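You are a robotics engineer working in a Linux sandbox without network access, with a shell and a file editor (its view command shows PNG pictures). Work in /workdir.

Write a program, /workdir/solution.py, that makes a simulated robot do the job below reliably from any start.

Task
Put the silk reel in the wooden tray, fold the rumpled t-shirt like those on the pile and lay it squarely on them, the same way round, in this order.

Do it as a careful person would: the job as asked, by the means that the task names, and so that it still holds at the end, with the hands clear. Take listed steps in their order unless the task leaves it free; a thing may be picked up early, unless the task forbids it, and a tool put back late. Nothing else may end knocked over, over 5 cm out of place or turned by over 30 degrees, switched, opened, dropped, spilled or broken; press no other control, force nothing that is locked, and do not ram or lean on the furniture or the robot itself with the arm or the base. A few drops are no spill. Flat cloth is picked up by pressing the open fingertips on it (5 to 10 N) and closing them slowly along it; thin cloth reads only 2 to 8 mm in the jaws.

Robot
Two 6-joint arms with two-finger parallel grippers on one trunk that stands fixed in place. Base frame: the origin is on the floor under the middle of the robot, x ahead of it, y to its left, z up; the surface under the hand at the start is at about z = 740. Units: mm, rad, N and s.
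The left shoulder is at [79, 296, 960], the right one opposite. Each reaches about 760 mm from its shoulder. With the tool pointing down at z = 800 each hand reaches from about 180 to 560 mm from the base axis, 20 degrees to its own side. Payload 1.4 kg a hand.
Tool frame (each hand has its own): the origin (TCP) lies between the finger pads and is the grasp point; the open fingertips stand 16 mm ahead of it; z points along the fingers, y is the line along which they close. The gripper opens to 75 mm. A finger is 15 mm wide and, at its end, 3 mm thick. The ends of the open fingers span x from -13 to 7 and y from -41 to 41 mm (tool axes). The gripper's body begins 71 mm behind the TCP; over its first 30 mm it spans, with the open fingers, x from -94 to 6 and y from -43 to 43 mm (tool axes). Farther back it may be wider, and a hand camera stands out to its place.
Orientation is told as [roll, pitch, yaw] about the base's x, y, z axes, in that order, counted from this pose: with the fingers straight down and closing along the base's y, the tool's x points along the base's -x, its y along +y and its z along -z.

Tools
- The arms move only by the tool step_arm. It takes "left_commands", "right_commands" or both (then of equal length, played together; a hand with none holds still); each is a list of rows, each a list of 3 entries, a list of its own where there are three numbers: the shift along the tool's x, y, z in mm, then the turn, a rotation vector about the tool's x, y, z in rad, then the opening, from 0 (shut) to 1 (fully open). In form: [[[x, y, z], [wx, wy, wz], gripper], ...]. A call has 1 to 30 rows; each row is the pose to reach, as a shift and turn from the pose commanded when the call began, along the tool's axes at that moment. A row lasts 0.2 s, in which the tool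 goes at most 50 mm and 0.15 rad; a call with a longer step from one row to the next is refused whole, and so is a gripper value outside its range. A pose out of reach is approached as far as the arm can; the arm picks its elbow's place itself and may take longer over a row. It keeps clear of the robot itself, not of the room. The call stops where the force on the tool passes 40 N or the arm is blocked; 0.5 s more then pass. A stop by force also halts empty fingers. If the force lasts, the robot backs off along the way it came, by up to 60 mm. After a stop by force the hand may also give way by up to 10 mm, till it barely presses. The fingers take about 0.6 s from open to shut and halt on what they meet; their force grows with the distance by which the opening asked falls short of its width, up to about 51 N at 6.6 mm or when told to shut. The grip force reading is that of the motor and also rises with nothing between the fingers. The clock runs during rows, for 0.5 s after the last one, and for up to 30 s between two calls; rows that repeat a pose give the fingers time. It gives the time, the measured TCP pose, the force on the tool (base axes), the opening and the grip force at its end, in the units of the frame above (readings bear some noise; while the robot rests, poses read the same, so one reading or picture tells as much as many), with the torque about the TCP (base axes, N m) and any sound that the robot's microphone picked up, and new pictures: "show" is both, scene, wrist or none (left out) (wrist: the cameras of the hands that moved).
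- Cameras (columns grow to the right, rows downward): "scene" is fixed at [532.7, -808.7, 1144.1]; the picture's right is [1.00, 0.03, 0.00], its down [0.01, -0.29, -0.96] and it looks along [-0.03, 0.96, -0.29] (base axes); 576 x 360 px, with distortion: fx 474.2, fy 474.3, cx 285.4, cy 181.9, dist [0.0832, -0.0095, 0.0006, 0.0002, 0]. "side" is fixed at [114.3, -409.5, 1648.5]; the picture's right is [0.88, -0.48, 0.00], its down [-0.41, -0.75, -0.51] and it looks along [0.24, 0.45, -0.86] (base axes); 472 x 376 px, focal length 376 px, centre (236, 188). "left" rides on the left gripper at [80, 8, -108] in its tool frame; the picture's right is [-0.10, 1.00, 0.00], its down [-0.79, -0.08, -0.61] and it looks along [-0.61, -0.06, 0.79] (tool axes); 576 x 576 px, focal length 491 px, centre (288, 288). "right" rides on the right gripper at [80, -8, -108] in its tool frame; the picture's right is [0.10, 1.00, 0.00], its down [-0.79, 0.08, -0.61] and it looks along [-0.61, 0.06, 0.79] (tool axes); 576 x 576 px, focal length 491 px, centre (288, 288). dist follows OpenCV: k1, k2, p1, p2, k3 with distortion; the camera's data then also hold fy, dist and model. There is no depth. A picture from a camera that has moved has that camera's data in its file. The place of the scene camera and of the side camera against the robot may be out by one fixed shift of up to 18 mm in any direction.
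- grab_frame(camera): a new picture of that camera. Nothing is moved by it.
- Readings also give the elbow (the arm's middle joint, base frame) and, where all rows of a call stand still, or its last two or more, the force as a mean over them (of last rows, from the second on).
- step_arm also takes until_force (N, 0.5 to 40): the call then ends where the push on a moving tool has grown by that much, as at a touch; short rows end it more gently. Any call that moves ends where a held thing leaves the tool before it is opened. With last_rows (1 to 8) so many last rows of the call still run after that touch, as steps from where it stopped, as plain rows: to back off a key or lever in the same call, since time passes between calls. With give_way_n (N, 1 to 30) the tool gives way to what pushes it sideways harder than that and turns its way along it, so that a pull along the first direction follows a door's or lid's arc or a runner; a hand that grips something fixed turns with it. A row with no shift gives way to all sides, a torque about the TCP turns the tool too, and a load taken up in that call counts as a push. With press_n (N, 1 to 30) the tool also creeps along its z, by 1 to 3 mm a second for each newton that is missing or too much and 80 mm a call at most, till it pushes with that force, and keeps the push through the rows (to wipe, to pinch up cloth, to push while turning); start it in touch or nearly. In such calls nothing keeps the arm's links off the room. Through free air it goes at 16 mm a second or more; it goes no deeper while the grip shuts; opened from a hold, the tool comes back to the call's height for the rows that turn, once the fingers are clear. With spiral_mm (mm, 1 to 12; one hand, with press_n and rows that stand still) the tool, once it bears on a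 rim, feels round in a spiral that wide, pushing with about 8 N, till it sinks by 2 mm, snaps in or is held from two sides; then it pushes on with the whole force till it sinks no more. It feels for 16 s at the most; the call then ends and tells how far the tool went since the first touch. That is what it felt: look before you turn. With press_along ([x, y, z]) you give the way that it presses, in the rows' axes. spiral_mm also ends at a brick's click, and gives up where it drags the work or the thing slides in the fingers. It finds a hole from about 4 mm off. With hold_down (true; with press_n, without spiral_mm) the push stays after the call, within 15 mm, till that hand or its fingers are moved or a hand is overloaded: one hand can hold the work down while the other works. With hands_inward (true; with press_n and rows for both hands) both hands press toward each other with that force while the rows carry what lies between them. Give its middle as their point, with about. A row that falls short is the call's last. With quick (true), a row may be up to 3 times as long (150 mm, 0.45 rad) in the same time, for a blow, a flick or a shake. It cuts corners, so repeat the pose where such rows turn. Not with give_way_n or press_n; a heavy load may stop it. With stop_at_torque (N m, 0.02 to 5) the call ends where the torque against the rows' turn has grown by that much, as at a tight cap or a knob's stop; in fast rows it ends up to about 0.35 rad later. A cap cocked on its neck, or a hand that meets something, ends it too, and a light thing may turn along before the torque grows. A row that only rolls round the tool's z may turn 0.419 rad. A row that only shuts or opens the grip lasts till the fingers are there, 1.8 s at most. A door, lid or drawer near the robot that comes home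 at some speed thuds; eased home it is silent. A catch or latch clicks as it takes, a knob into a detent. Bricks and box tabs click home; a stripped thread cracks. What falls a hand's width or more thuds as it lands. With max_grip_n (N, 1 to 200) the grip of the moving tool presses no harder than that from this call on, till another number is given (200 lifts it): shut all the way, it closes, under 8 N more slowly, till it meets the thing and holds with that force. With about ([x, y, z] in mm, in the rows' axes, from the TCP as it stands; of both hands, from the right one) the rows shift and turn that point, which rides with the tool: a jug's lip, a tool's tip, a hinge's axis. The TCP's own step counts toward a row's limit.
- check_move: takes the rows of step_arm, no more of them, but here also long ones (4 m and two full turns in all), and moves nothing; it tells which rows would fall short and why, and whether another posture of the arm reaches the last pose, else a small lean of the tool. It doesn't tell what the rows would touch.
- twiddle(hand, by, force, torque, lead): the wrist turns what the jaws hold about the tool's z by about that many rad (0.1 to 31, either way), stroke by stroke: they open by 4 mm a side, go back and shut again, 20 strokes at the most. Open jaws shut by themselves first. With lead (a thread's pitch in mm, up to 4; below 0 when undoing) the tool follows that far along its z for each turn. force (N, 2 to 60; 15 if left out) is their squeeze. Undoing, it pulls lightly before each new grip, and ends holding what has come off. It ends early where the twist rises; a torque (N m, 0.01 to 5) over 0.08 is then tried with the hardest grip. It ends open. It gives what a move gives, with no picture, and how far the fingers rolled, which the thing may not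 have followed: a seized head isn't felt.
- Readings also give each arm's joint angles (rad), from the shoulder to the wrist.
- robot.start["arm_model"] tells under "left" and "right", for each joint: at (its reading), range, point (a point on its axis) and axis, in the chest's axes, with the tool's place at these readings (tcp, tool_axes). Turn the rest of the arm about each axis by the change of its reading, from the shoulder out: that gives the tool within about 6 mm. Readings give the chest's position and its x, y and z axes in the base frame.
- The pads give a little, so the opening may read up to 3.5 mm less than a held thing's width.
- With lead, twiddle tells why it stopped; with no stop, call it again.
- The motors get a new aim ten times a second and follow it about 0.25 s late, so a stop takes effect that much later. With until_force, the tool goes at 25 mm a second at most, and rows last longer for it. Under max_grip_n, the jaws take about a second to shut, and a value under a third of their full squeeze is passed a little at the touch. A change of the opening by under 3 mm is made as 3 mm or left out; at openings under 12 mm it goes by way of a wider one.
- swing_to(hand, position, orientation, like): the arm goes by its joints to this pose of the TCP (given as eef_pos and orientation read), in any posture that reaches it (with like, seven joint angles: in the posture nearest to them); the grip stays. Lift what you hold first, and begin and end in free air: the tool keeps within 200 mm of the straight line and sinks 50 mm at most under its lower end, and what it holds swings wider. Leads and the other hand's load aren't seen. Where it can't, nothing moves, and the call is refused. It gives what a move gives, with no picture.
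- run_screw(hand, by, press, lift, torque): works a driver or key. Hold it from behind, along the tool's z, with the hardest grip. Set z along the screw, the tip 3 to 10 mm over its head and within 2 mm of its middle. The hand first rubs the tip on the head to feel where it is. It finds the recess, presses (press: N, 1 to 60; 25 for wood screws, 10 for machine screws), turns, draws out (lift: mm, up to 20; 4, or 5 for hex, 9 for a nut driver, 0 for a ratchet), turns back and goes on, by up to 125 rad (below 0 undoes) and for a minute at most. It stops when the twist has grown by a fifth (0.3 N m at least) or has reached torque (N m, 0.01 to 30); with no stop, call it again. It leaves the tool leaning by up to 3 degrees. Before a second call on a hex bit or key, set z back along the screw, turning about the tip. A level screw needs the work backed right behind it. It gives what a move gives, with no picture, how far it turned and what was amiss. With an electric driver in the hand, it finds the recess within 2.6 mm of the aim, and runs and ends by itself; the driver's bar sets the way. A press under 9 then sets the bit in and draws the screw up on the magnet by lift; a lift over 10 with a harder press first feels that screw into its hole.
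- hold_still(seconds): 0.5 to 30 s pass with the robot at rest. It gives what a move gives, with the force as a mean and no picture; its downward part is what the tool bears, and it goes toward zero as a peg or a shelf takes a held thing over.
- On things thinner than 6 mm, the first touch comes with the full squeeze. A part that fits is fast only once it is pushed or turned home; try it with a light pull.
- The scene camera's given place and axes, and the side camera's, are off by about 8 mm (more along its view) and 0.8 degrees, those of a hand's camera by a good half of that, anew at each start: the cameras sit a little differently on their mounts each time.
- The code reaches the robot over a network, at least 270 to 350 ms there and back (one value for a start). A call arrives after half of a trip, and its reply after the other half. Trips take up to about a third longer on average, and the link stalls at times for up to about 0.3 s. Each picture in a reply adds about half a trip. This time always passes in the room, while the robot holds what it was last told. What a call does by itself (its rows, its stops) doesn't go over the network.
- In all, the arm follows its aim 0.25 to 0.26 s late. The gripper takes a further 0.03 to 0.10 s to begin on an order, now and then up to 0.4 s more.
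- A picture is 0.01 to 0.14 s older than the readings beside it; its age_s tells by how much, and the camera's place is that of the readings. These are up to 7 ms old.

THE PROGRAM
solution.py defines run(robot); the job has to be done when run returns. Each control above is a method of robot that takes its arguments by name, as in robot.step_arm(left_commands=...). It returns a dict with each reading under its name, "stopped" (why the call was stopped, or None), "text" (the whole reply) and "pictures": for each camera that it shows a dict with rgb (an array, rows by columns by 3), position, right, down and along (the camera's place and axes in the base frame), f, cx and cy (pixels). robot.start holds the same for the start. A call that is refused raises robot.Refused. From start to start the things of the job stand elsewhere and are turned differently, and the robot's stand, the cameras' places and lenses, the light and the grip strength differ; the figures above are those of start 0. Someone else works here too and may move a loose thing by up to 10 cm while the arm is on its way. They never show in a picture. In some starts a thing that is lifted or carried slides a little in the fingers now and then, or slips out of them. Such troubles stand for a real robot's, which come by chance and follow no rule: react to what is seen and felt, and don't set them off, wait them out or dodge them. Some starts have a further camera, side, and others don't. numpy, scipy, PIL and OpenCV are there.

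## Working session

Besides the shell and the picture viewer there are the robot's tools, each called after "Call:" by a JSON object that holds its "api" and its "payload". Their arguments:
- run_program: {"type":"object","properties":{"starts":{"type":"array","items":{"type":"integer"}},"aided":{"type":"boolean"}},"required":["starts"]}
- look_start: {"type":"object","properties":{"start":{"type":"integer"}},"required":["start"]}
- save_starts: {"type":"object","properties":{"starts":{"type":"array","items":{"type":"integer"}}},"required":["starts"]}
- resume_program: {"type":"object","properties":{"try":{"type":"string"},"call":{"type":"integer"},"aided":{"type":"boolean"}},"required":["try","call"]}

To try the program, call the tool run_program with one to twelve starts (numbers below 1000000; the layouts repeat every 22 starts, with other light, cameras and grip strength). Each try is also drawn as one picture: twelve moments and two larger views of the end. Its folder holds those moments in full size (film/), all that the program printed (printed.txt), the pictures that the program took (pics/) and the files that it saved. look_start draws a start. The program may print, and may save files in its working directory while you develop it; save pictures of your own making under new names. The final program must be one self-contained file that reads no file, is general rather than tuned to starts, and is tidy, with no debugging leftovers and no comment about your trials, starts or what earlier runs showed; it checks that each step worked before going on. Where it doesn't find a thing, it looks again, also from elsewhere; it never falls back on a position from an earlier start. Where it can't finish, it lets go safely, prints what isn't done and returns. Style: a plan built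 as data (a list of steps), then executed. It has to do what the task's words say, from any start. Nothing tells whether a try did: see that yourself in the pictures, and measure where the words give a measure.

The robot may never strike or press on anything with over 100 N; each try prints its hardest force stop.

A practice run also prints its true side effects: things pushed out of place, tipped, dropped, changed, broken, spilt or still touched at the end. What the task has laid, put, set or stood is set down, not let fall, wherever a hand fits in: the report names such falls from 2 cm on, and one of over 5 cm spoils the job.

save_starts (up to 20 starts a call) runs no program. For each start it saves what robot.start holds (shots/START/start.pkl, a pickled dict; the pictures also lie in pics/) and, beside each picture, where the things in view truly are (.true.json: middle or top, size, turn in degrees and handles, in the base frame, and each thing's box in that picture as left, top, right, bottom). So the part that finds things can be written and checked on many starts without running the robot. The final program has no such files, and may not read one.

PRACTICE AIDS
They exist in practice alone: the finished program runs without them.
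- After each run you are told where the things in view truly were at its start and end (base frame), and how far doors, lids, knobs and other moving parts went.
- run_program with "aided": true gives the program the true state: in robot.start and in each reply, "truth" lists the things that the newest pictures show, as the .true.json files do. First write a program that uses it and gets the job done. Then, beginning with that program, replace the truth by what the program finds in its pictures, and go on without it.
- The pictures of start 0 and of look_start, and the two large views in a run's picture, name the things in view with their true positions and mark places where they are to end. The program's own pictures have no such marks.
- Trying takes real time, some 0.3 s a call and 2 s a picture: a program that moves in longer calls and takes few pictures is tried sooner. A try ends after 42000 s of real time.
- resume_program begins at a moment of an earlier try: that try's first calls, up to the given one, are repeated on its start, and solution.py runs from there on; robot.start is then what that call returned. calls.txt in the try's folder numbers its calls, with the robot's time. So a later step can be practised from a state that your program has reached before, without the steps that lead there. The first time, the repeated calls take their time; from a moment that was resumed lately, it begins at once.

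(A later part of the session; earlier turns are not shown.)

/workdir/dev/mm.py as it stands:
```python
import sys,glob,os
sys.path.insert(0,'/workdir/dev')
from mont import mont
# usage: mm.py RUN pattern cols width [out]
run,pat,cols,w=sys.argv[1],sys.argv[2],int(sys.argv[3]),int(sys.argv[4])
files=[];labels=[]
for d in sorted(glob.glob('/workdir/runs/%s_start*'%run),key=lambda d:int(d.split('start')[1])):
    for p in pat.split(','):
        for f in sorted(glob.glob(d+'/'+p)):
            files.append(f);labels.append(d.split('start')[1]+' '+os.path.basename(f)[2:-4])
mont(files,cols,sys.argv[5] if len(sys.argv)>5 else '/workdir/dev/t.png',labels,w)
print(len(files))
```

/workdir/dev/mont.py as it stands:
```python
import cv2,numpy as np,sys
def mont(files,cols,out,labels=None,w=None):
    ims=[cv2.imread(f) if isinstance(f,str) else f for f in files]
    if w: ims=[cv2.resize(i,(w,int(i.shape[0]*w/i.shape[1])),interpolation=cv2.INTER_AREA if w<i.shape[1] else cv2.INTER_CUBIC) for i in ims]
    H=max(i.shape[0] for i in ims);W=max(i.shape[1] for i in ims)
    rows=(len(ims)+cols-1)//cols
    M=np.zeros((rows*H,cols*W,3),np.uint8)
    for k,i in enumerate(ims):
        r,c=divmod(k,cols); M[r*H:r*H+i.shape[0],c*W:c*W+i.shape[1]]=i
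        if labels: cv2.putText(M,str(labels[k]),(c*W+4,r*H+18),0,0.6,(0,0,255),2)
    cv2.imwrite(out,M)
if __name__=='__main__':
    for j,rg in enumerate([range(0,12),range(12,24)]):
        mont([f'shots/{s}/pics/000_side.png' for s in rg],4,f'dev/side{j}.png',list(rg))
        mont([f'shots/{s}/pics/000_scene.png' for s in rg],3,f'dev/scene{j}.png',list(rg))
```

Call:
{"api": "run_program", "payload": {"starts": [15,37,59,81,103,125,147,3,0,9,21], "aided": true}}

```text
start 15: the program crashed; ended at 97 s after 63 calls; force stops 0; side effects: ct top is still touched; picture: runs/011_start15/film.png
truly, at the start (base frame, mm): silk reel middle [532.0, -309.0, 761.0], turned 12.0 degrees; wooden tray top [266.0, 271.0, 744.0], turned -117.0 degrees; rumpled t-shirt middle [411.0, 54.0, 748.0], its own corners (two of the hem, then the upper outer ends) [[331.0, 202.0, 742.0], [216.0, -26.0, 742.0], [467.0, -183.0, 743.0], [458.0, 255.0, 741.0]], the middle of its top edge [586.0, 55.0, 742.0], 67% lying open; wooden tray middle [266.0, 271.0, 750.0], turned -117.0 degrees; folded yellow t-shirt middle [338.0, -367.0, 771.0], turned -89.0 degrees; folded yellow t-shirt middle [349.0, -374.0, 750.0], turned -91.0 degrees
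truly, at the end (base frame, mm): silk reel middle [532.0, -309.0, 761.0], turned 12.0 degrees; wooden tray top [266.0, 271.0, 744.0], turned -117.0 degrees; rumpled t-shirt middle [373.0, -44.0, 757.0], its own corners (two of the hem, then the upper outer ends) [[409.0, -34.0, 741.0], [389.0, -109.0, 741.0], [426.0, -54.0, 761.0], [437.0, -84.0, 742.0]], the middle of its top edge [450.0, -97.0, 767.0], 27% lying open; folded yellow t-shirt middle [338.0, -367.0, 771.0], turned -89.0 degrees; folded yellow t-shirt middle [349.0, -374.0, 750.0], turned -91.0 degrees; wooden tray middle [266.0, 271.0, 750.0], turned -117.0 degrees
truly, parts that move: window handle turns from 0 (shut) to 90 (open) degrees: 0 at the start, 0 to 0 on the way, 0 at the end
Traceback (most recent call last):
  File "solution.py", line 885, in run
    rig.move(hold(c1 - 10 * along, angle, 60), hold(c1 - 80 * along, angle, 170), hold(c1 - 120 * along, angle, length + 75), speed=120, rest=1); where(rig, 'hang'); tap.snap('hang', ('scene',))
    ~~~~~~~~^^^^^^^^^^^^^^^^^^^^^^^^^^^^^^^^^^^^^^^^^^^^^^^^^^^^^^^^^^^^^^^^^^^^^^^^^^^^^^^^^^^^^^^^^^^^^^^^^^^^^^^^^^^^^^^^^^^^^^^^^^^^^^^^^^^^
  File "solution.py", line 593, in move
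    self.play({hand: commands[hand][part] for hand in HANDS}, show=show if part is parts[-1] else "none", **options)
    ~~~~~~~~~^^^^^^^^^^^^^^^^^^^^^^^^^^^^^^^^^^^^^^^^^^^^^^^^^^^^^^^^^^^^^^^^^^^^^^^^^^^^^^^^^^^^^^^^^^^^^^^^^^^^^^^
  File "solution.py", line 558, in play
    raise Stopped(stopped)
<run_path>.Stopped: stopped in row 6 (left hand): the held thing left the tool; the commanded pose is now the measured one

start 37: the program ran to its end; ended at 123 s after 75 calls; force stops 0; side effects: none; picture: runs/011_start37/film.png
truly, at the start (base frame, mm): silk reel middle [532.0, -309.0, 761.0], turned 12.0 degrees; wooden tray top [266.0, 271.0, 744.0], turned -117.0 degrees; rumpled t-shirt middle [411.0, 54.0, 748.0], its own corners (two of the hem, then the upper outer ends) [[331.0, 202.0, 742.0], [216.0, -26.0, 742.0], [467.0, -183.0, 743.0], [458.0, 255.0, 741.0]], the middle of its top edge [586.0, 55.0, 742.0], 67% lying open; wooden tray middle [266.0, 271.0, 750.0], turned -117.0 degrees; folded yellow t-shirt middle [338.0, -367.0, 771.0], turned -89.0 degrees; folded yellow t-shirt middle [349.0, -374.0, 750.0], turned -91.0 degrees
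truly, at the end (base frame, mm): silk reel middle [532.0, -309.0, 761.0], turned 12.0 degrees; wooden tray top [266.0, 271.0, 744.0], turned -117.0 degrees; rumpled t-shirt middle [305.0, -322.0, 773.0], its own corners (two of the hem, then the upper outer ends) [[277.0, -158.0, 745.0], [321.0, -232.0, 741.0], [306.0, -528.0, 748.0], [366.0, -251.0, 741.0]], the middle of its top edge [440.0, -381.0, 783.0], 45% lying open; folded yellow t-shirt middle [338.0, -367.0, 771.0], turned -89.0 degrees; folded yellow t-shirt middle [349.0, -374.0, 750.0], turned -91.0 degrees; wooden tray middle [266.0, 271.0, 750.0], turned -117.0 degrees; shoulder piece middle [222.0, -655.0, 753.0], turned -77.0 degrees

start 59: the program ran to its end; ended at 124 s after 75 calls; force stops 0; side effects: none; picture: runs/011_start59/film.png
truly, at the start (base frame, mm): silk reel middle [532.0, -309.0, 761.0], turned 12.0 degrees; wooden tray top [266.0, 271.0, 744.0], turned -117.0 degrees; rumpled t-shirt middle [411.0, 54.0, 748.0], its own corners (two of the hem, then the upper outer ends) [[331.0, 202.0, 742.0], [216.0, -26.0, 742.0], [467.0, -183.0, 743.0], [458.0, 255.0, 741.0]], the middle of its top edge [586.0, 55.0, 742.0], 67% lying open; folded yellow t-shirt middle [338.0, -367.0, 771.0], turned -89.0 degrees; folded yellow t-shirt middle [349.0, -374.0, 750.0], turned -91.0 degrees; wooden tray middle [266.0, 271.0, 750.0], turned -117.0 degrees; neck disc middle [319.0, -655.0, 744.0], turned -90.0 degrees
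truly, at the end (base frame, mm): silk reel middle [532.0, -309.0, 761.0], turned 12.0 degrees; wooden tray top [266.0, 271.0, 744.0], turned -117.0 degrees; rumpled t-shirt middle [306.0, -314.0, 776.0], its own corners (two of the hem, then the upper outer ends) [[289.0, -186.0, 742.0], [371.0, -207.0, 749.0], [268.0, -484.0, 741.0], [343.0, -290.0, 794.0]], the middle of its top edge [433.0, -377.0, 783.0], 43% lying open; folded yellow t-shirt middle [338.0, -367.0, 771.0], turned -89.0 degrees; folded yellow t-shirt middle [349.0, -374.0, 750.0], turned -91.0 degrees; wooden tray middle [266.0, 271.0, 750.0], turned -117.0 degrees

start 81: the program crashed; ended at 105 s after 61 calls; force stops 0; side effects: ct top is still touched; picture: runs/011_start81/film.png
truly, at the start (base frame, mm): silk reel middle [532.0, -309.0, 761.0], turned 12.0 degrees; wooden tray top [266.0, 271.0, 744.0], turned -117.0 degrees; rumpled t-shirt middle [411.0, 54.0, 748.0], its own corners (two of the hem, then the upper outer ends) [[331.0, 202.0, 742.0], [216.0, -26.0, 742.0], [467.0, -183.0, 743.0], [458.0, 255.0, 741.0]], the middle of its top edge [586.0, 55.0, 742.0], 67% lying open; wooden tray middle [266.0, 271.0, 750.0], turned -117.0 degrees; folded yellow t-shirt middle [338.0, -367.0, 771.0], turned -89.0 degrees; folded yellow t-shirt middle [349.0, -374.0, 750.0], turned -91.0 degrees
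truly, at the end (base frame, mm): silk reel middle [532.0, -309.0, 761.0], turned 12.0 degrees; wooden tray top [266.0, 271.0, 744.0], turned -117.0 degrees; rumpled t-shirt middle [374.0, -44.0, 753.0], its own corners (two of the hem, then the upper outer ends) [[388.0, -38.0, 741.0], [380.0, -91.0, 741.0], [431.0, -50.0, 756.0], [428.0, -90.0, 741.0]], the middle of its top edge [463.0, -79.0, 742.0], 27% lying open; folded yellow t-shirt middle [338.0, -367.0, 771.0], turned -89.0 degrees; folded yellow t-shirt middle [349.0, -374.0, 750.0], turned -91.0 degrees; wooden tray middle [266.0, 271.0, 750.0], turned -117.0 degrees
Traceback (most recent call last):
  File "solution.py", line 880, in run
    pinch(rig, station, opening, (32, 24, 16, 0) if opening > 40 else (24, 16, 0), force, top=18)
    ~~~~~^^^^^^^^^^^^^^^^^^^^^^^^^^^^^^^^^^^^^^^^^^^^^^^^^^^^^^^^^^^^^^^^^^^^^^^^^^^^^^^^^^^^^^^^
  File "solution.py", line 761, in pinch
    rig.play(rows, {h: [opening] * 4 + list(closing) for h in station})
    ~~~~~~~~^^^^^^^^^^^^^^^^^^^^^^^^^^^^^^^^^^^^^^^^^^^^^^^^^^^^^^^^^^^
  File "solution.py", line 558, in play
    raise Stopped(stopped)
<run_path>.Stopped: stopped in row 7 (right hand): the held thing left the tool; the commanded pose is now the measured one

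start 103: the program ran to its end; ended at 132 s after 75 calls; force stops 0; side effects: none; picture: runs/011_start103/film.png
truly, at the start (base frame, mm): silk reel middle [532.0, -309.0, 761.0], turned 12.0 degrees; wooden tray top [266.0, 271.0, 744.0], turned -117.0 degrees; rumpled t-shirt middle [411.0, 54.0, 748.0], its own corners (two of the hem, then the upper outer ends) [[331.0, 202.0, 742.0], [216.0, -26.0, 742.0], [467.0, -183.0, 743.0], [458.0, 255.0, 741.0]], the middle of its top edge [586.0, 55.0, 742.0], 67% lying open; folded yellow t-shirt middle [338.0, -367.0, 771.0], turned -89.0 degrees; wooden tray middle [266.0, 271.0, 750.0], turned -117.0 degrees; folded yellow t-shirt middle [349.0, -374.0, 750.0], turned -91.0 degrees; neck disc middle [319.0, -655.0, 744.0], turned -90.0 degrees
truly, at the end (base frame, mm): silk reel middle [532.0, -309.0, 761.0], turned 12.0 degrees; wooden tray top [266.0, 271.0, 744.0], turned -117.0 degrees; rumpled t-shirt middle [277.0, -329.0, 780.0], its own corners (two of the hem, then the upper outer ends) [[247.0, -181.0, 749.0], [284.0, -230.0, 742.0], [289.0, -463.0, 741.0], [269.0, -282.0, 797.0]], the middle of its top edge [422.0, -363.0, 783.0], 41% lying open; folded yellow t-shirt middle [338.0, -367.0, 771.0], turned -89.0 degrees; folded yellow t-shirt middle [349.0, -374.0, 750.0], turned -91.0 degrees; wooden tray middle [266.0, 271.0, 750.0], turned -117.0 degrees

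start 125: the program crashed; ended at 96 s after 61 calls; force stops 0; side effects: ct top is still touched; picture: runs/011_start125/film.png
truly, at the start (base frame, mm): silk reel middle [532.0, -309.0, 761.0], turned 12.0 degrees; wooden tray top [266.0, 271.0, 744.0], turned -117.0 degrees; rumpled t-shirt middle [411.0, 54.0, 748.0], its own corners (two of the hem, then the upper outer ends) [[331.0, 202.0, 742.0], [216.0, -26.0, 742.0], [467.0, -183.0, 743.0], [458.0, 255.0, 741.0]], the middle of its top edge [586.0, 55.0, 742.0], 67% lying open; wooden tray middle [266.0, 271.0, 750.0], turned -117.0 degrees; folded yellow t-shirt middle [338.0, -367.0, 771.0], turned -89.0 degrees; folded yellow t-shirt middle [349.0, -374.0, 750.0], turned -91.0 degrees
truly, at the end (base frame, mm): silk reel middle [532.0, -309.0, 761.0], turned 12.0 degrees; wooden tray top [266.0, 271.0, 744.0], turned -117.0 degrees; rumpled t-shirt middle [380.0, -40.0, 752.0], its own corners (two of the hem, then the upper outer ends) [[417.0, -49.0, 741.0], [371.0, -127.0, 741.0], [424.0, -33.0, 763.0], [460.0, -57.0, 741.0]], the middle of its top edge [480.0, -87.0, 742.0], 30% lying open; folded yellow t-shirt middle [338.0, -367.0, 771.0], turned -89.0 degrees; folded yellow t-shirt middle [349.0, -374.0, 750.0], turned -91.0 degrees; wooden tray middle [266.0, 271.0, 750.0], turned -117.0 degrees
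Traceback (most recent call last):
  File "solution.py", line 880, in run
    pinch(rig, station, opening, (32, 24, 16, 0) if opening > 40 else (24, 16, 0), force, top=18)
    ~~~~~^^^^^^^^^^^^^^^^^^^^^^^^^^^^^^^^^^^^^^^^^^^^^^^^^^^^^^^^^^^^^^^^^^^^^^^^^^^^^^^^^^^^^^^^
  File "solution.py", line 761, in pinch
    rig.play(rows, {h: [opening] * 4 + list(closing) for h in station})
    ~~~~~~~~^^^^^^^^^^^^^^^^^^^^^^^^^^^^^^^^^^^^^^^^^^^^^^^^^^^^^^^^^^^
  File "solution.py", line 558, in play
    raise Stopped(stopped)
<run_path>.Stopped: stopped in row 6 (left hand): the held thing left the tool; the commanded pose is now the measured one

start 147: the program ran to its end; ended at 120 s after 75 calls; force stops 0; side effects: none; picture: runs/011_start147/film.png
truly, at the start (base frame, mm): silk reel middle [532.0, -309.0, 761.0], turned 12.0 degrees; wooden tray top [266.0, 271.0, 744.0], turned -117.0 degrees; rumpled t-shirt middle [411.0, 54.0, 748.0], its own corners (two of the hem, then the upper outer ends) [[331.0, 202.0, 742.0], [216.0, -26.0, 742.0], [467.0, -183.0, 743.0], [458.0, 255.0, 741.0]], the middle of its top edge [586.0, 55.0, 742.0], 67% lying open; folded yellow t-shirt middle [338.0, -367.0, 771.0], turned -89.0 degrees; wooden tray middle [266.0, 271.0, 750.0], turned -117.0 degrees; folded yellow t-shirt middle [349.0, -374.0, 750.0], turned -91.0 degrees
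truly, at the end (base frame, mm): silk reel middle [532.0, -309.0, 761.0], turned 12.0 degrees; wooden tray top [266.0, 271.0, 744.0], turned -117.0 degrees; rumpled t-shirt middle [285.0, -179.0, 760.0], its own corners (two of the hem, then the upper outer ends) [[347.0, -30.0, 746.0], [378.0, -179.0, 742.0], [372.0, -113.0, 759.0], [277.0, -189.0, 770.0]], the middle of its top edge [339.0, -214.0, 750.0], 27% lying open; folded yellow t-shirt middle [338.0, -367.0, 771.0], turned -89.0 degrees; folded yellow t-shirt middle [349.0, -374.0, 750.0], turned -91.0 degrees; wooden tray middle [266.0, 271.0, 750.0], turned -117.0 degrees; neck disc middle [319.0, -655.0, 744.0], turned -90.0 degrees; shoulder piece middle [222.0, -655.0, 753.0], turned -77.0 degrees

start 3: the program ran to its end; ended at 125 s after 76 calls; force stops 0; side effects: none; picture: runs/011_start3/film.png
truly, at the start (base frame, mm): silk reel middle [546.0, -187.0, 761.0], turned -90.0 degrees; wooden tray top [260.0, 352.0, 744.0], turned -127.0 degrees; rumpled t-shirt middle [408.0, 34.0, 748.0], its own corners (two of the hem, then the upper outer ends) [[295.0, 159.0, 742.0], [238.0, -90.0, 742.0], [519.0, -182.0, 743.0], [405.0, 241.0, 741.0]], the middle of its top edge [578.0, 77.0, 742.0], 67% lying open; folded yellow t-shirt middle [338.0, -367.0, 771.0], turned -89.0 degrees; folded yellow t-shirt middle [349.0, -374.0, 750.0], turned -91.0 degrees; wooden tray middle [260.0, 352.0, 750.0], turned -127.0 degrees
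truly, at the end (base frame, mm): silk reel middle [459.0, -167.0, 756.0], turned -114.0 degrees; wooden tray top [260.0, 352.0, 744.0], turned -127.0 degrees; rumpled t-shirt middle [283.0, -355.0, 793.0], its own corners (two of the hem, then the upper outer ends) [[206.0, -162.0, 741.0], [310.0, -222.0, 754.0], [280.0, -413.0, 783.0], [279.0, -402.0, 782.0]], the middle of its top edge [449.0, -415.0, 787.0], 30% lying open; folded yellow t-shirt middle [338.0, -367.0, 771.0], turned -89.0 degrees; folded yellow t-shirt middle [349.0, -374.0, 750.0], turned -91.0 degrees; wooden tray middle [260.0, 352.0, 750.0], turned -127.0 degrees

start 0: the program ran to its end; ended at 130 s after 75 calls; force stops 0; side effects: none; picture: runs/011_start0/film.png
truly, at the start (base frame, mm): silk reel middle [666.0, -145.0, 761.0], turned -50.0 degrees; wooden tray top [285.0, 405.0, 744.0], turned -107.0 degrees; rumpled t-shirt middle [372.0, 119.0, 748.0], its own corners (two of the hem, then the upper outer ends) [[300.0, 270.0, 742.0], [173.0, 49.0, 742.0], [415.0, -121.0, 743.0], [429.0, 317.0, 741.0]], the middle of its top edge [547.0, 110.0, 742.0], 67% lying open; folded yellow t-shirt middle [338.0, -267.0, 771.0], turned -89.0 degrees; folded yellow t-shirt middle [349.0, -274.0, 750.0], turned -91.0 degrees; neck disc middle [319.0, -555.0, 744.0], turned -90.0 degrees; wooden tray middle [285.0, 405.0, 750.0], turned -107.0 degrees
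truly, at the end (base frame, mm): silk reel middle [666.0, -145.0, 761.0], turned -50.0 degrees; wooden tray top [285.0, 405.0, 744.0], turned -107.0 degrees; rumpled t-shirt middle [315.0, -227.0, 787.0], its own corners (two of the hem, then the upper outer ends) [[337.0, -113.0, 742.0], [379.0, -148.0, 745.0], [303.0, -297.0, 806.0], [323.0, -136.0, 751.0]], the middle of its top edge [455.0, -272.0, 783.0], 38% lying open; folded yellow t-shirt middle [338.0, -267.0, 771.0], turned -89.0 degrees; folded yellow t-shirt middle [349.0, -274.0, 750.0], turned -91.0 degrees; wooden tray middle [285.0, 405.0, 750.0], turned -107.0 degrees

start 9: the program ran to its end; ended at 121 s after 75 calls; force stops 0; side effects: none; picture: runs/011_start9/film.png
truly, at the start (base frame, mm): silk reel middle [542.0, -431.0, 761.0], turned -139.0 degrees; wooden tray top [340.0, 280.0, 744.0], turned -100.0 degrees; rumpled t-shirt middle [365.0, -30.0, 748.0], its own corners (two of the hem, then the upper outer ends) [[290.0, 121.0, 742.0], [167.0, -103.0, 742.0], [412.0, -268.0, 743.0], [418.0, 170.0, 741.0]], the middle of its top edge [540.0, -35.0, 742.0], 67% lying open; folded yellow t-shirt middle [338.0, -417.0, 771.0], turned -89.0 degrees; folded yellow t-shirt middle [349.0, -424.0, 750.0], turned -91.0 degrees; wooden tray middle [340.0, 280.0, 750.0], turned -100.0 degrees; shoulder piece middle [222.0, -705.0, 753.0], turned -77.0 degrees; neck disc middle [319.0, -705.0, 744.0], turned -90.0 degrees
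truly, at the end (base frame, mm): silk reel middle [542.0, -431.0, 761.0], turned -139.0 degrees; wooden tray top [340.0, 280.0, 744.0], turned -100.0 degrees; rumpled t-shirt middle [284.0, -233.0, 761.0], its own corners (two of the hem, then the upper outer ends) [[309.0, -146.0, 741.0], [272.0, -239.0, 741.0], [315.0, -152.0, 765.0], [316.0, -265.0, 747.0]], the middle of its top edge [363.0, -255.0, 750.0], 23% lying open; folded yellow t-shirt middle [338.0, -417.0, 771.0], turned -89.0 degrees; folded yellow t-shirt middle [349.0, -424.0, 750.0], turned -91.0 degrees; wooden tray middle [340.0, 280.0, 750.0], turned -100.0 degrees; neck disc middle [319.0, -705.0, 744.0], turned -90.0 degrees

start 21: the program ran to its end; ended at 129 s after 75 calls; force stops 0; side effects: none; picture: runs/011_start21/film.png
truly, at the start (base frame, mm): silk reel middle [589.0, -356.0, 761.0], turned 42.0 degrees; wooden tray top [424.0, 320.0, 744.0], turned -117.0 degrees; rumpled t-shirt middle [491.0, -80.0, 748.0], its own corners (two of the hem, then the upper outer ends) [[390.0, 54.0, 742.0], [310.0, -188.0, 742.0], [581.0, -306.0, 743.0], [508.0, 126.0, 741.0]], the middle of its top edge [665.0, -54.0, 742.0], 67% lying open; folded yellow t-shirt middle [388.0, -467.0, 771.0], turned -89.0 degrees; folded yellow t-shirt middle [399.0, -474.0, 750.0], turned -91.0 degrees; wooden tray middle [424.0, 320.0, 750.0], turned -117.0 degrees
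truly, at the end (base frame, mm): silk reel middle [589.0, -356.0, 761.0], turned 42.0 degrees; wooden tray top [424.0, 320.0, 744.0], turned -117.0 degrees; rumpled t-shirt middle [314.0, -444.0, 779.0], its own corners (two of the hem, then the upper outer ends) [[268.0, -337.0, 741.0], [340.0, -354.0, 742.0], [411.0, -567.0, 744.0], [296.0, -318.0, 771.0]], the middle of its top edge [384.0, -506.0, 783.0], 30% lying open; folded yellow t-shirt middle [388.0, -467.0, 771.0], turned -89.0 degrees; folded yellow t-shirt middle [399.0, -474.0, 750.0], turned -91.0 degrees; wooden tray middle [424.0, 320.0, 750.0], turned -117.0 degrees
```

```bash
cd /workdir/dev; for s in 0 3 9 15 21 37 59 81 103 125 147; do echo "== $s"; grep -E '^\(|^strip a|^half a|pressed|folded|CHECK' ../runs/011_start$s/log.txt | cut -c1-150; done; python3 mm.py 011 'o_*half.jpg' 4 400
```

```text
== 0
(170, 200, 0, 'along', 44, 5, 8, 9)
   pressed l off [ 1.4 -1.2  2.9] ang [-30. -14.] w 2.0 r off [-0.5  0.4  1. ] ang [-15.  17.] w 3.1
strip a -219..226 [-100 64] [-99 82] [-91 84] [-103 82]
   pressed l off [ 6.2 -2.1  0.4] ang [-113.   28.] w 3.2 r off [-3.1 -0.7  1.2] ang [72. 18.] w 3.2
   folded l off [ 3.  -0.2 -1.6] ang [-108.   27.] w 1.7 r off [ 0.6  0.1 -0.5] ang [74. 14.] w 3.1
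half a -124..106 [-99 90] [-95 98] [-107 112] [-114 120]
   pressed l off [-11.9   5.7  -1.7] ang [-110.   17.] w 2.4 r off [-5.1  0.6 -1.7] ang [71. 10.] w 5.6
== 3
(170, 200, 0, 'along', 44, 5, 0, 9)
   pressed l off [0.9 0.3 2.3] ang [0. 1.] w 2.1 r off [1.4 3.2 2.7] ang [12. 24.] w 3.5
24 CHECK left hand would fall short: row 6 (row 6: the arm would meet the other arm; short by 13.0 mm and 0.035 rad; another posture of the arm reache
strip a -210..229 [-105 63] [-102 84] [-102 86] [-98 78]
   pressed l off [-2.6  4.   2.3] ang [-110.   28.] w 1.3 r off [-5.7  1.5 -0.3] ang [67. 14.] w 3.5
   folded l off [-0.4  0.8  0.5] ang [-115.   27.] w 0.0 r off [ 3.5 -1.4  0.1] ang [69. 13.] w 3.2
half a -129..186 [-95 3] [-129 40] [-151 63] [-109 43]
   pressed l off [15.4  5.1  1.9] ang [-76.  44.] w 0.0 r off [-0.4 -0.8 -3. ] ang [66. 11.] w 1.8
== 9
(180, 200, 0, 'across', 36, 10, 6, 9)
   pressed l off [ 0.1 -3.1  3.5] ang [-23. -14.] w 4.2 r off [0.  1.  0.6] ang [-9.  3.] w 4.9
strip a -218..226 [-112 77] [-101 78] [-102 81] [-101 85]
   pressed l off [4.5 0.5 2. ] ang [-114.   28.] w 6.0 r off [-1.2 -0.5  2.2] ang [66. 18.] w 3.4
   folded l off [ 2.1 -2.2  0.3] ang [-112.   29.] w 3.1 r off [-0.2  0.5 -1.4] ang [68. 14.] w 3.4
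half a -132..97 [-101 90] [-130 95] [-131 107] [-116 117]
   pressed l off [-3.  -1.3 -2.1] ang [-24.  12.] w 3.1 r off [-1.5 -1.4 -1.5] ang [-25.   5.] w 0.0
== 15
(170, 200, 0, 'along', 32, 5, 0, 7)
   pressed l off [0.3 0.4 2.2] ang [-15.  -2.] w 3.2 r off [-0.8  0.2  1.8] ang [-3. 19.] w 2.6
strip a -220..220 [-103 83] [-100 84] [-98 85] [-100 84]
   pressed l off [-0.5  2.   0.6] ang [-116.   26.] w 2.3 r off [-1.5  0.   2.3] ang [66. 18.] w 6.7
   folded l off [ 3.  -0.9 -1.4] ang [-113.   29.] w 2.0 r off [ 1.4 -0.3 -0.2] ang [67. 13.] w 6.4
half a -128..95 [-91 87] [-100 91] [-105 105] [-112 118]
   pressed l off [-4.9  3.1  0.8] ang [-106.   25.] w 0.0 r off [-5.4  0.9  0.6] ang [65.  8.] w 1.7
== 21
(160, 200, 0, 'along', 44, 10, 0, 9)
   pressed l off [-0.2 -0.2  2.1] ang [-11.  18.] w 2.5 r off [ 1.9 -0.   0.2] ang [ 5. 30.] w 2.9
strip a -219..218 [-106 86] [-103 84] [-102 85] [-99 82]
   pressed l off [ 5.6 -2.5  3. ] ang [-116.   15.] w 2.2 r off [-0.7  1.   2.1] ang [65. 24.] w 4.7
   folded l off [ 2.1 -1.7 -1.3] ang [-114.   24.] w 2.2 r off [-0.9  1.1 -0.7] ang [68. 14.] w 4.0
half a -126..89 [-95 91] [-115 99] [-119 113] [-138 119]
   pressed l off [21.5 -0.9  0.5] ang [-103.   29.] w 0.0 r off [-2.7  0.  -2. ] ang [65.  8.] w 2.5
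== 37
(150, 200, 0, 'along', 44, 5, 0, 9)
   pressed l off [0.6 0.4 1.7] ang [-13.  -2.] w 2.4 r off [0.2 0.1 0.9] ang [-3. 19.] w 2.9
strip a -223..218 [-98 87] [-100 84] [-101 84] [-102 80]
   pressed l off [-6.1  5.   1.1] ang [-116.   26.] w 1.8 r off [ 1.3 -1.1  1.8] ang [66. 18.] w 6.3
   folded l off [ 2.5 -2.2 -0.6] ang [-113.   29.] w 1.8 r off [ 1.4 -0.4  0.4] ang [68. 14.] w 2.9
half a -129..99 [-104 91] [-103 91] [-115 99] [-122 105]
   pressed l off [-10.8   5.4   0.1] ang [-105.   26.] w 6.0 r off [-8.6  2.5 -0.6] ang [65.  8.] w 6.1
== 59
(190, 200, 0, 'along', 44, 10, 0, 9)
   pressed l off [1.  0.1 2.2] ang [-15.  -2.] w 3.1 r off [1.2 0.5 1.6] ang [-3. 18.] w 2.9
strip a -220..220 [-102 89] [-101 86] [-100 85] [-101 80]
   pressed l off [-5.8  4.1  2.4] ang [-116.   26.] w 1.8 r off [-1.6 -1.9  1.8] ang [66. 18.] w 6.5
   folded l off [ 0.9  1.4 -1. ] ang [-113.   30.] w 1.8 r off [-2.2 -0.1 -0.6] ang [67. 12.] w 6.2
half a -130..93 [-89 97] [-100 99] [-113 105] [-120 125]
   pressed l off [ 3.6 -0.2 -0.4] ang [-101.   31.] w 2.0 r off [ 1.9 -0.5 -2.6] ang [65.  8.] w 2.0
== 81
(170, 120, 0, 'along', 44, 0, 28, 12)
   pressed l off [ 1.8 -1.5  2.9] ang [-16.  -3.] w 3.5 r off [-0.1  1.2  1.9] ang [-4. 19.] w 2.9
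strip a -219..221 [-99 80] [-97 84] [-96 86] [-102 88]
   pressed l off [-6.   5.8  2. ] ang [-115.   28.] w 5.2 r off [0.  0.1 2.7] ang [67. 20.] w 6.4
   folded l off [ 2.9 -1.7  1.1] ang [-112.   31.] w 4.6 r off [ 2.  -0.5 -0.4] ang [67. 14.] w 6.1
half a -126..96 [-97 88] [-101 90] [-106 101] [-119 112]
== 103
(130, 200, 0, 'across', 44, 10, 8, 9)
   pressed l off [0.2 0.  0.9] ang [-18.  -3.] w 4.5 r off [-2.4  0.3 -0.5] ang [-4. 18.] w 4.8
strip a -220..219 [-107 87] [-100 50] [-101 87] [-104 86]
   pressed l off [-2.6  3.1 -1.7] ang [-116.   22.] w 2.2 r off [3.2 0.1 0.6] ang [67. 17.] w 3.6
   folded l off [ 2.7 -1.1 -1.5] ang [-114.   27.] w 2.2 r off [ 2.5 -1.3 -0.2] ang [68. 12.] w 3.6
half a -128..97 [-106 90] [-104 89] [-110 98] [-119 100]
   pressed l off [-2.9 -0.8 -4.6] ang [-24.  12.] w 6.7 r off [-3.3 -1.9 -3.3] ang [-25.   5.] w 4.8
== 125
(170, 200, 0, 'across', 44, 0, 28, 12)
   pressed l off [-0.3 -1.6  3. ] ang [-21.  -3.] w 3.1 r off [-2.1  1.9 -2.7] ang [-3. 18.] w 2.7
strip a -218..224 [-109 83] [-99 86] [-102 85] [-106 82]
   pressed l off [-3.3  2.4  2.5] ang [-115.   27.] w 4.3 r off [ 0.4 -0.2  0.4] ang [67. 16.] w 6.5
   folded l off [ 1.8  0.3 -0.6] ang [-113.   29.] w 4.0 r off [ 2.1  0.6 -0.2] ang [68. 13.] w 6.1
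half a -129..95 [-104 94] [-101 99] [-108 109] [-107 112]
== 147
(205, 230, 0, 'across', 44, 20, 4, 9)
   pressed l off [-0.9 -1.1  3. ] ang [-27.  -3.] w 3.2 r off [-1.4  1.4 -0.2] ang [-2. 18.] w 2.6
strip a -222..217 [-116 82] [-100 85] [-101 85] [-104 84]
   pressed l off [-1.9  2.7  2.1] ang [-116.   25.] w 6.4 r off [-1.2 -1.2  1.6] ang [66. 18.] w 4.9
   folded l off [ 1.8 -0.2  1. ] ang [-113.   30.] w 3.5 r off [ 0.7 -0.6  0.2] ang [68. 12.] w 4.1
half a -131..99 [-102 92] [-136 96] [-142 116] [-141 122]
   pressed l off [-0.6  7.8 -6.6] ang [-23.  11.] w 2.3 r off [ -9.6 -11.2  -9. ] ang [-25.   2.] w 0.0
11
```

View /workdir/dev/t.png

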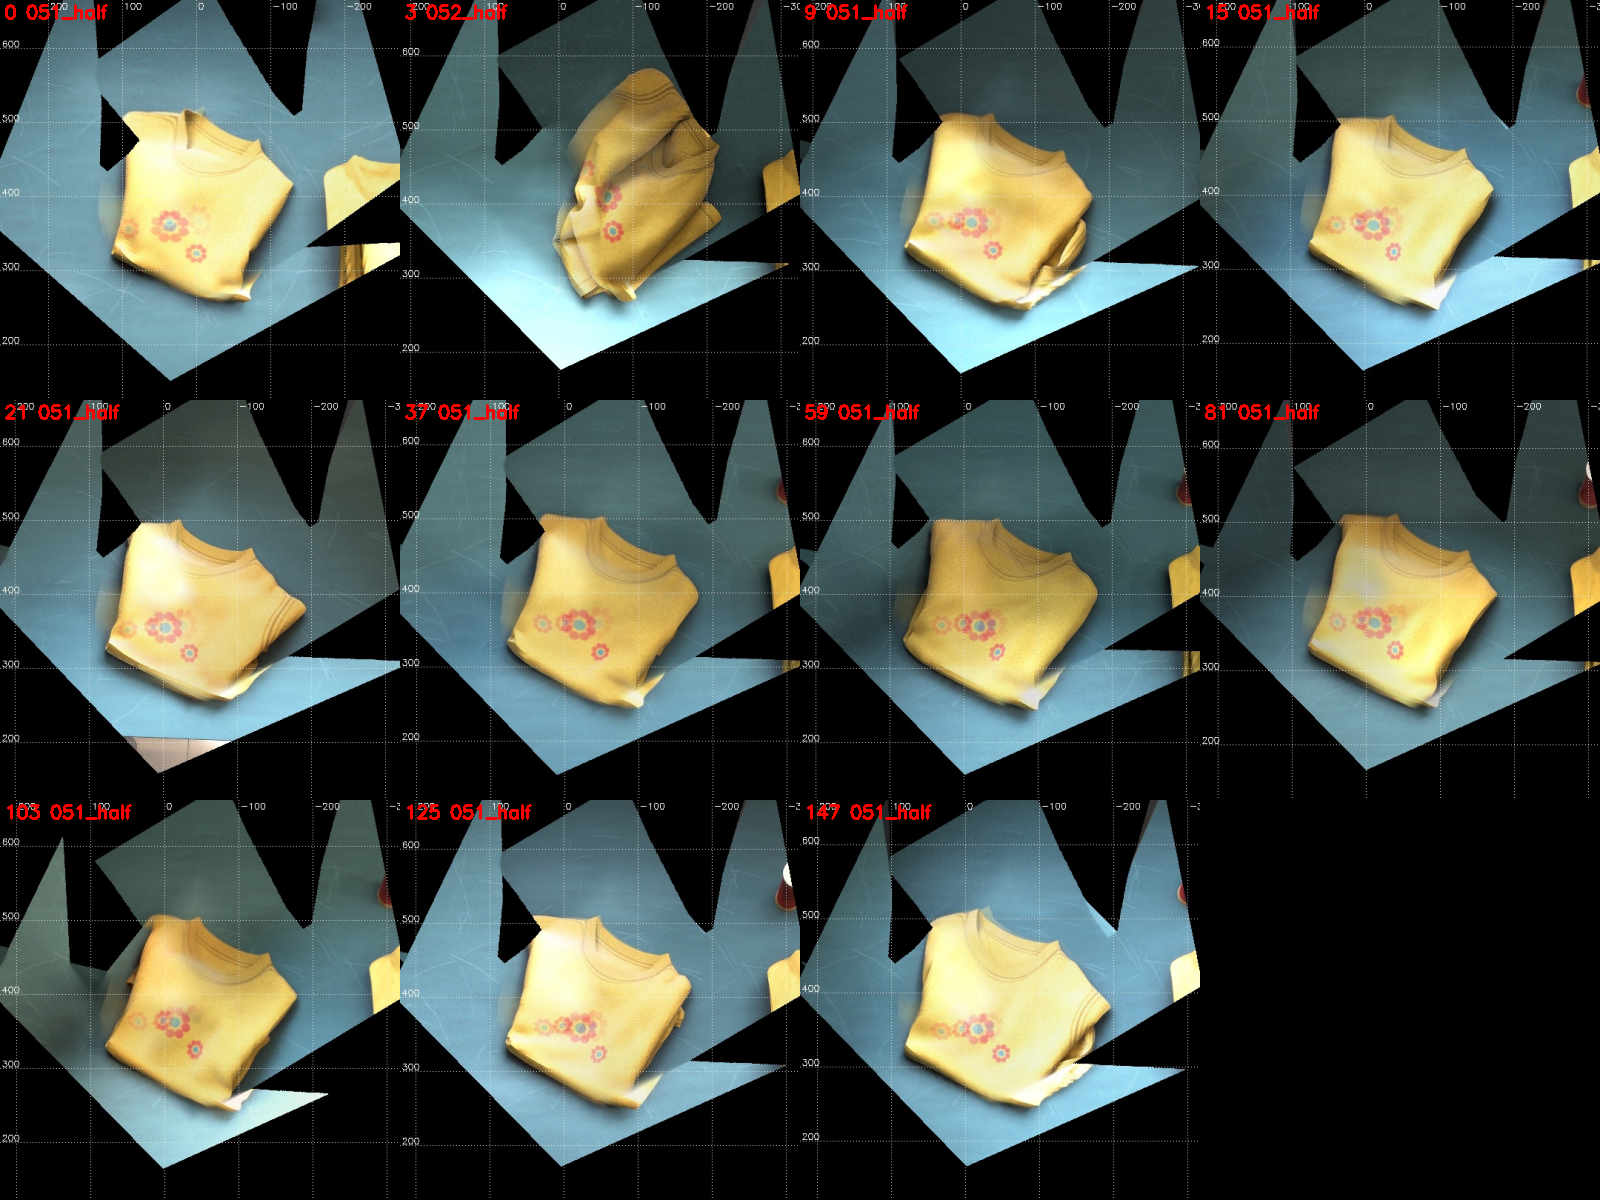

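```bash
cd /workdir/dev && python3 - <<'E'
import glob,cv2,numpy as np
rows=[]
for s in (37,103,0):
    r=[]
    for p in ('s_*mid*','s_*half*','s_*hang*'):
        g=sorted(glob.glob(f'/workdir/runs/011_start{s}/'+p));im=cv2.imread(g[0])[40:330,100:420];r.append(cv2.resize(im,None,fx=1.7,fy=1.7,interpolation=cv2.INTER_CUBIC))
    rows.append(np.hstack(r))
cv2.imwrite('t.png',np.vstack(rows))
E
grep -h 'TRUTH half' ../runs/011_start{0,15,37,59,81,103,125,147}/log.txt | cut -c1-420
```

```text
   TRUTH half {centre:[386,7,757],corners:[[325,115,752],[261,-56,751],[420,-133,747],[508,85,753]],top_z:785,own_corners:[[428,-18,742],[389,-47,742],[429,-1,769],[457,-16,751]],lies_open:0.31,neck:[494,-38,742]}
   TRUTH half {centre:[371,-43,754],corners:[[326,76,750],[242,-86,759],[400,-180,756],[502,32,743]],top_z:777,own_corners:[[408,-34,741],[388,-109,741],[423,-53,760],[436,-82,742]],lies_open:0.3,neck:[468,-85,742]}
   TRUTH half {centre:[364,-44,754],corners:[[334,77,752],[242,-83,761],[397,-183,748],[500,17,749]],top_z:779,own_corners:[[376,-22,741],[340,-93,741],[417,-47,761],[424,-86,741]],lies_open:0.3,neck:[461,-97,742]}
   TRUTH half {centre:[373,-41,754],corners:[[333,80,749],[242,-84,748],[395,-185,751],[496,34,746]],top_z:786,own_corners:[[429,-41,742],[414,-128,741],[420,-58,763],[444,-62,751]],lies_open:0.31,neck:[463,-92,742]}
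   TRUTH half {centre:[371,-41,754],corners:[[328,78,753],[248,-84,758],[397,-182,747],[505,19,749]],top_z:776,own_corners:[[387,-38,741],[377,-92,741],[429,-49,759],[425,-90,743]],lies_open:0.29,neck:[469,-86,742]}
   TRUTH half {centre:[363,-41,754],corners:[[326,80,752],[246,-86,760],[392,-182,747],[501,12,744]],top_z:780,own_corners:[[376,-4,741],[327,-82,741],[421,-48,757],[398,-95,741]],lies_open:0.29,neck:[465,-89,742]}
   TRUTH half {centre:[375,-40,753],corners:[[329,77,752],[248,-87,754],[409,-177,750],[504,44,749]],top_z:776,own_corners:[[416,-49,741],[372,-127,741],[418,-34,764],[453,-60,745]],lies_open:0.31,neck:[469,-91,742]}
   TRUTH half {centre:[368,-45,751],corners:[[321,83,754],[248,-91,747],[376,-200,748],[488,44,746]],top_z:776,own_corners:[[473,-44,746],[385,-150,741],[430,-128,746],[430,-58,746]],lies_open:0.34,neck:[475,-73,743]}
```

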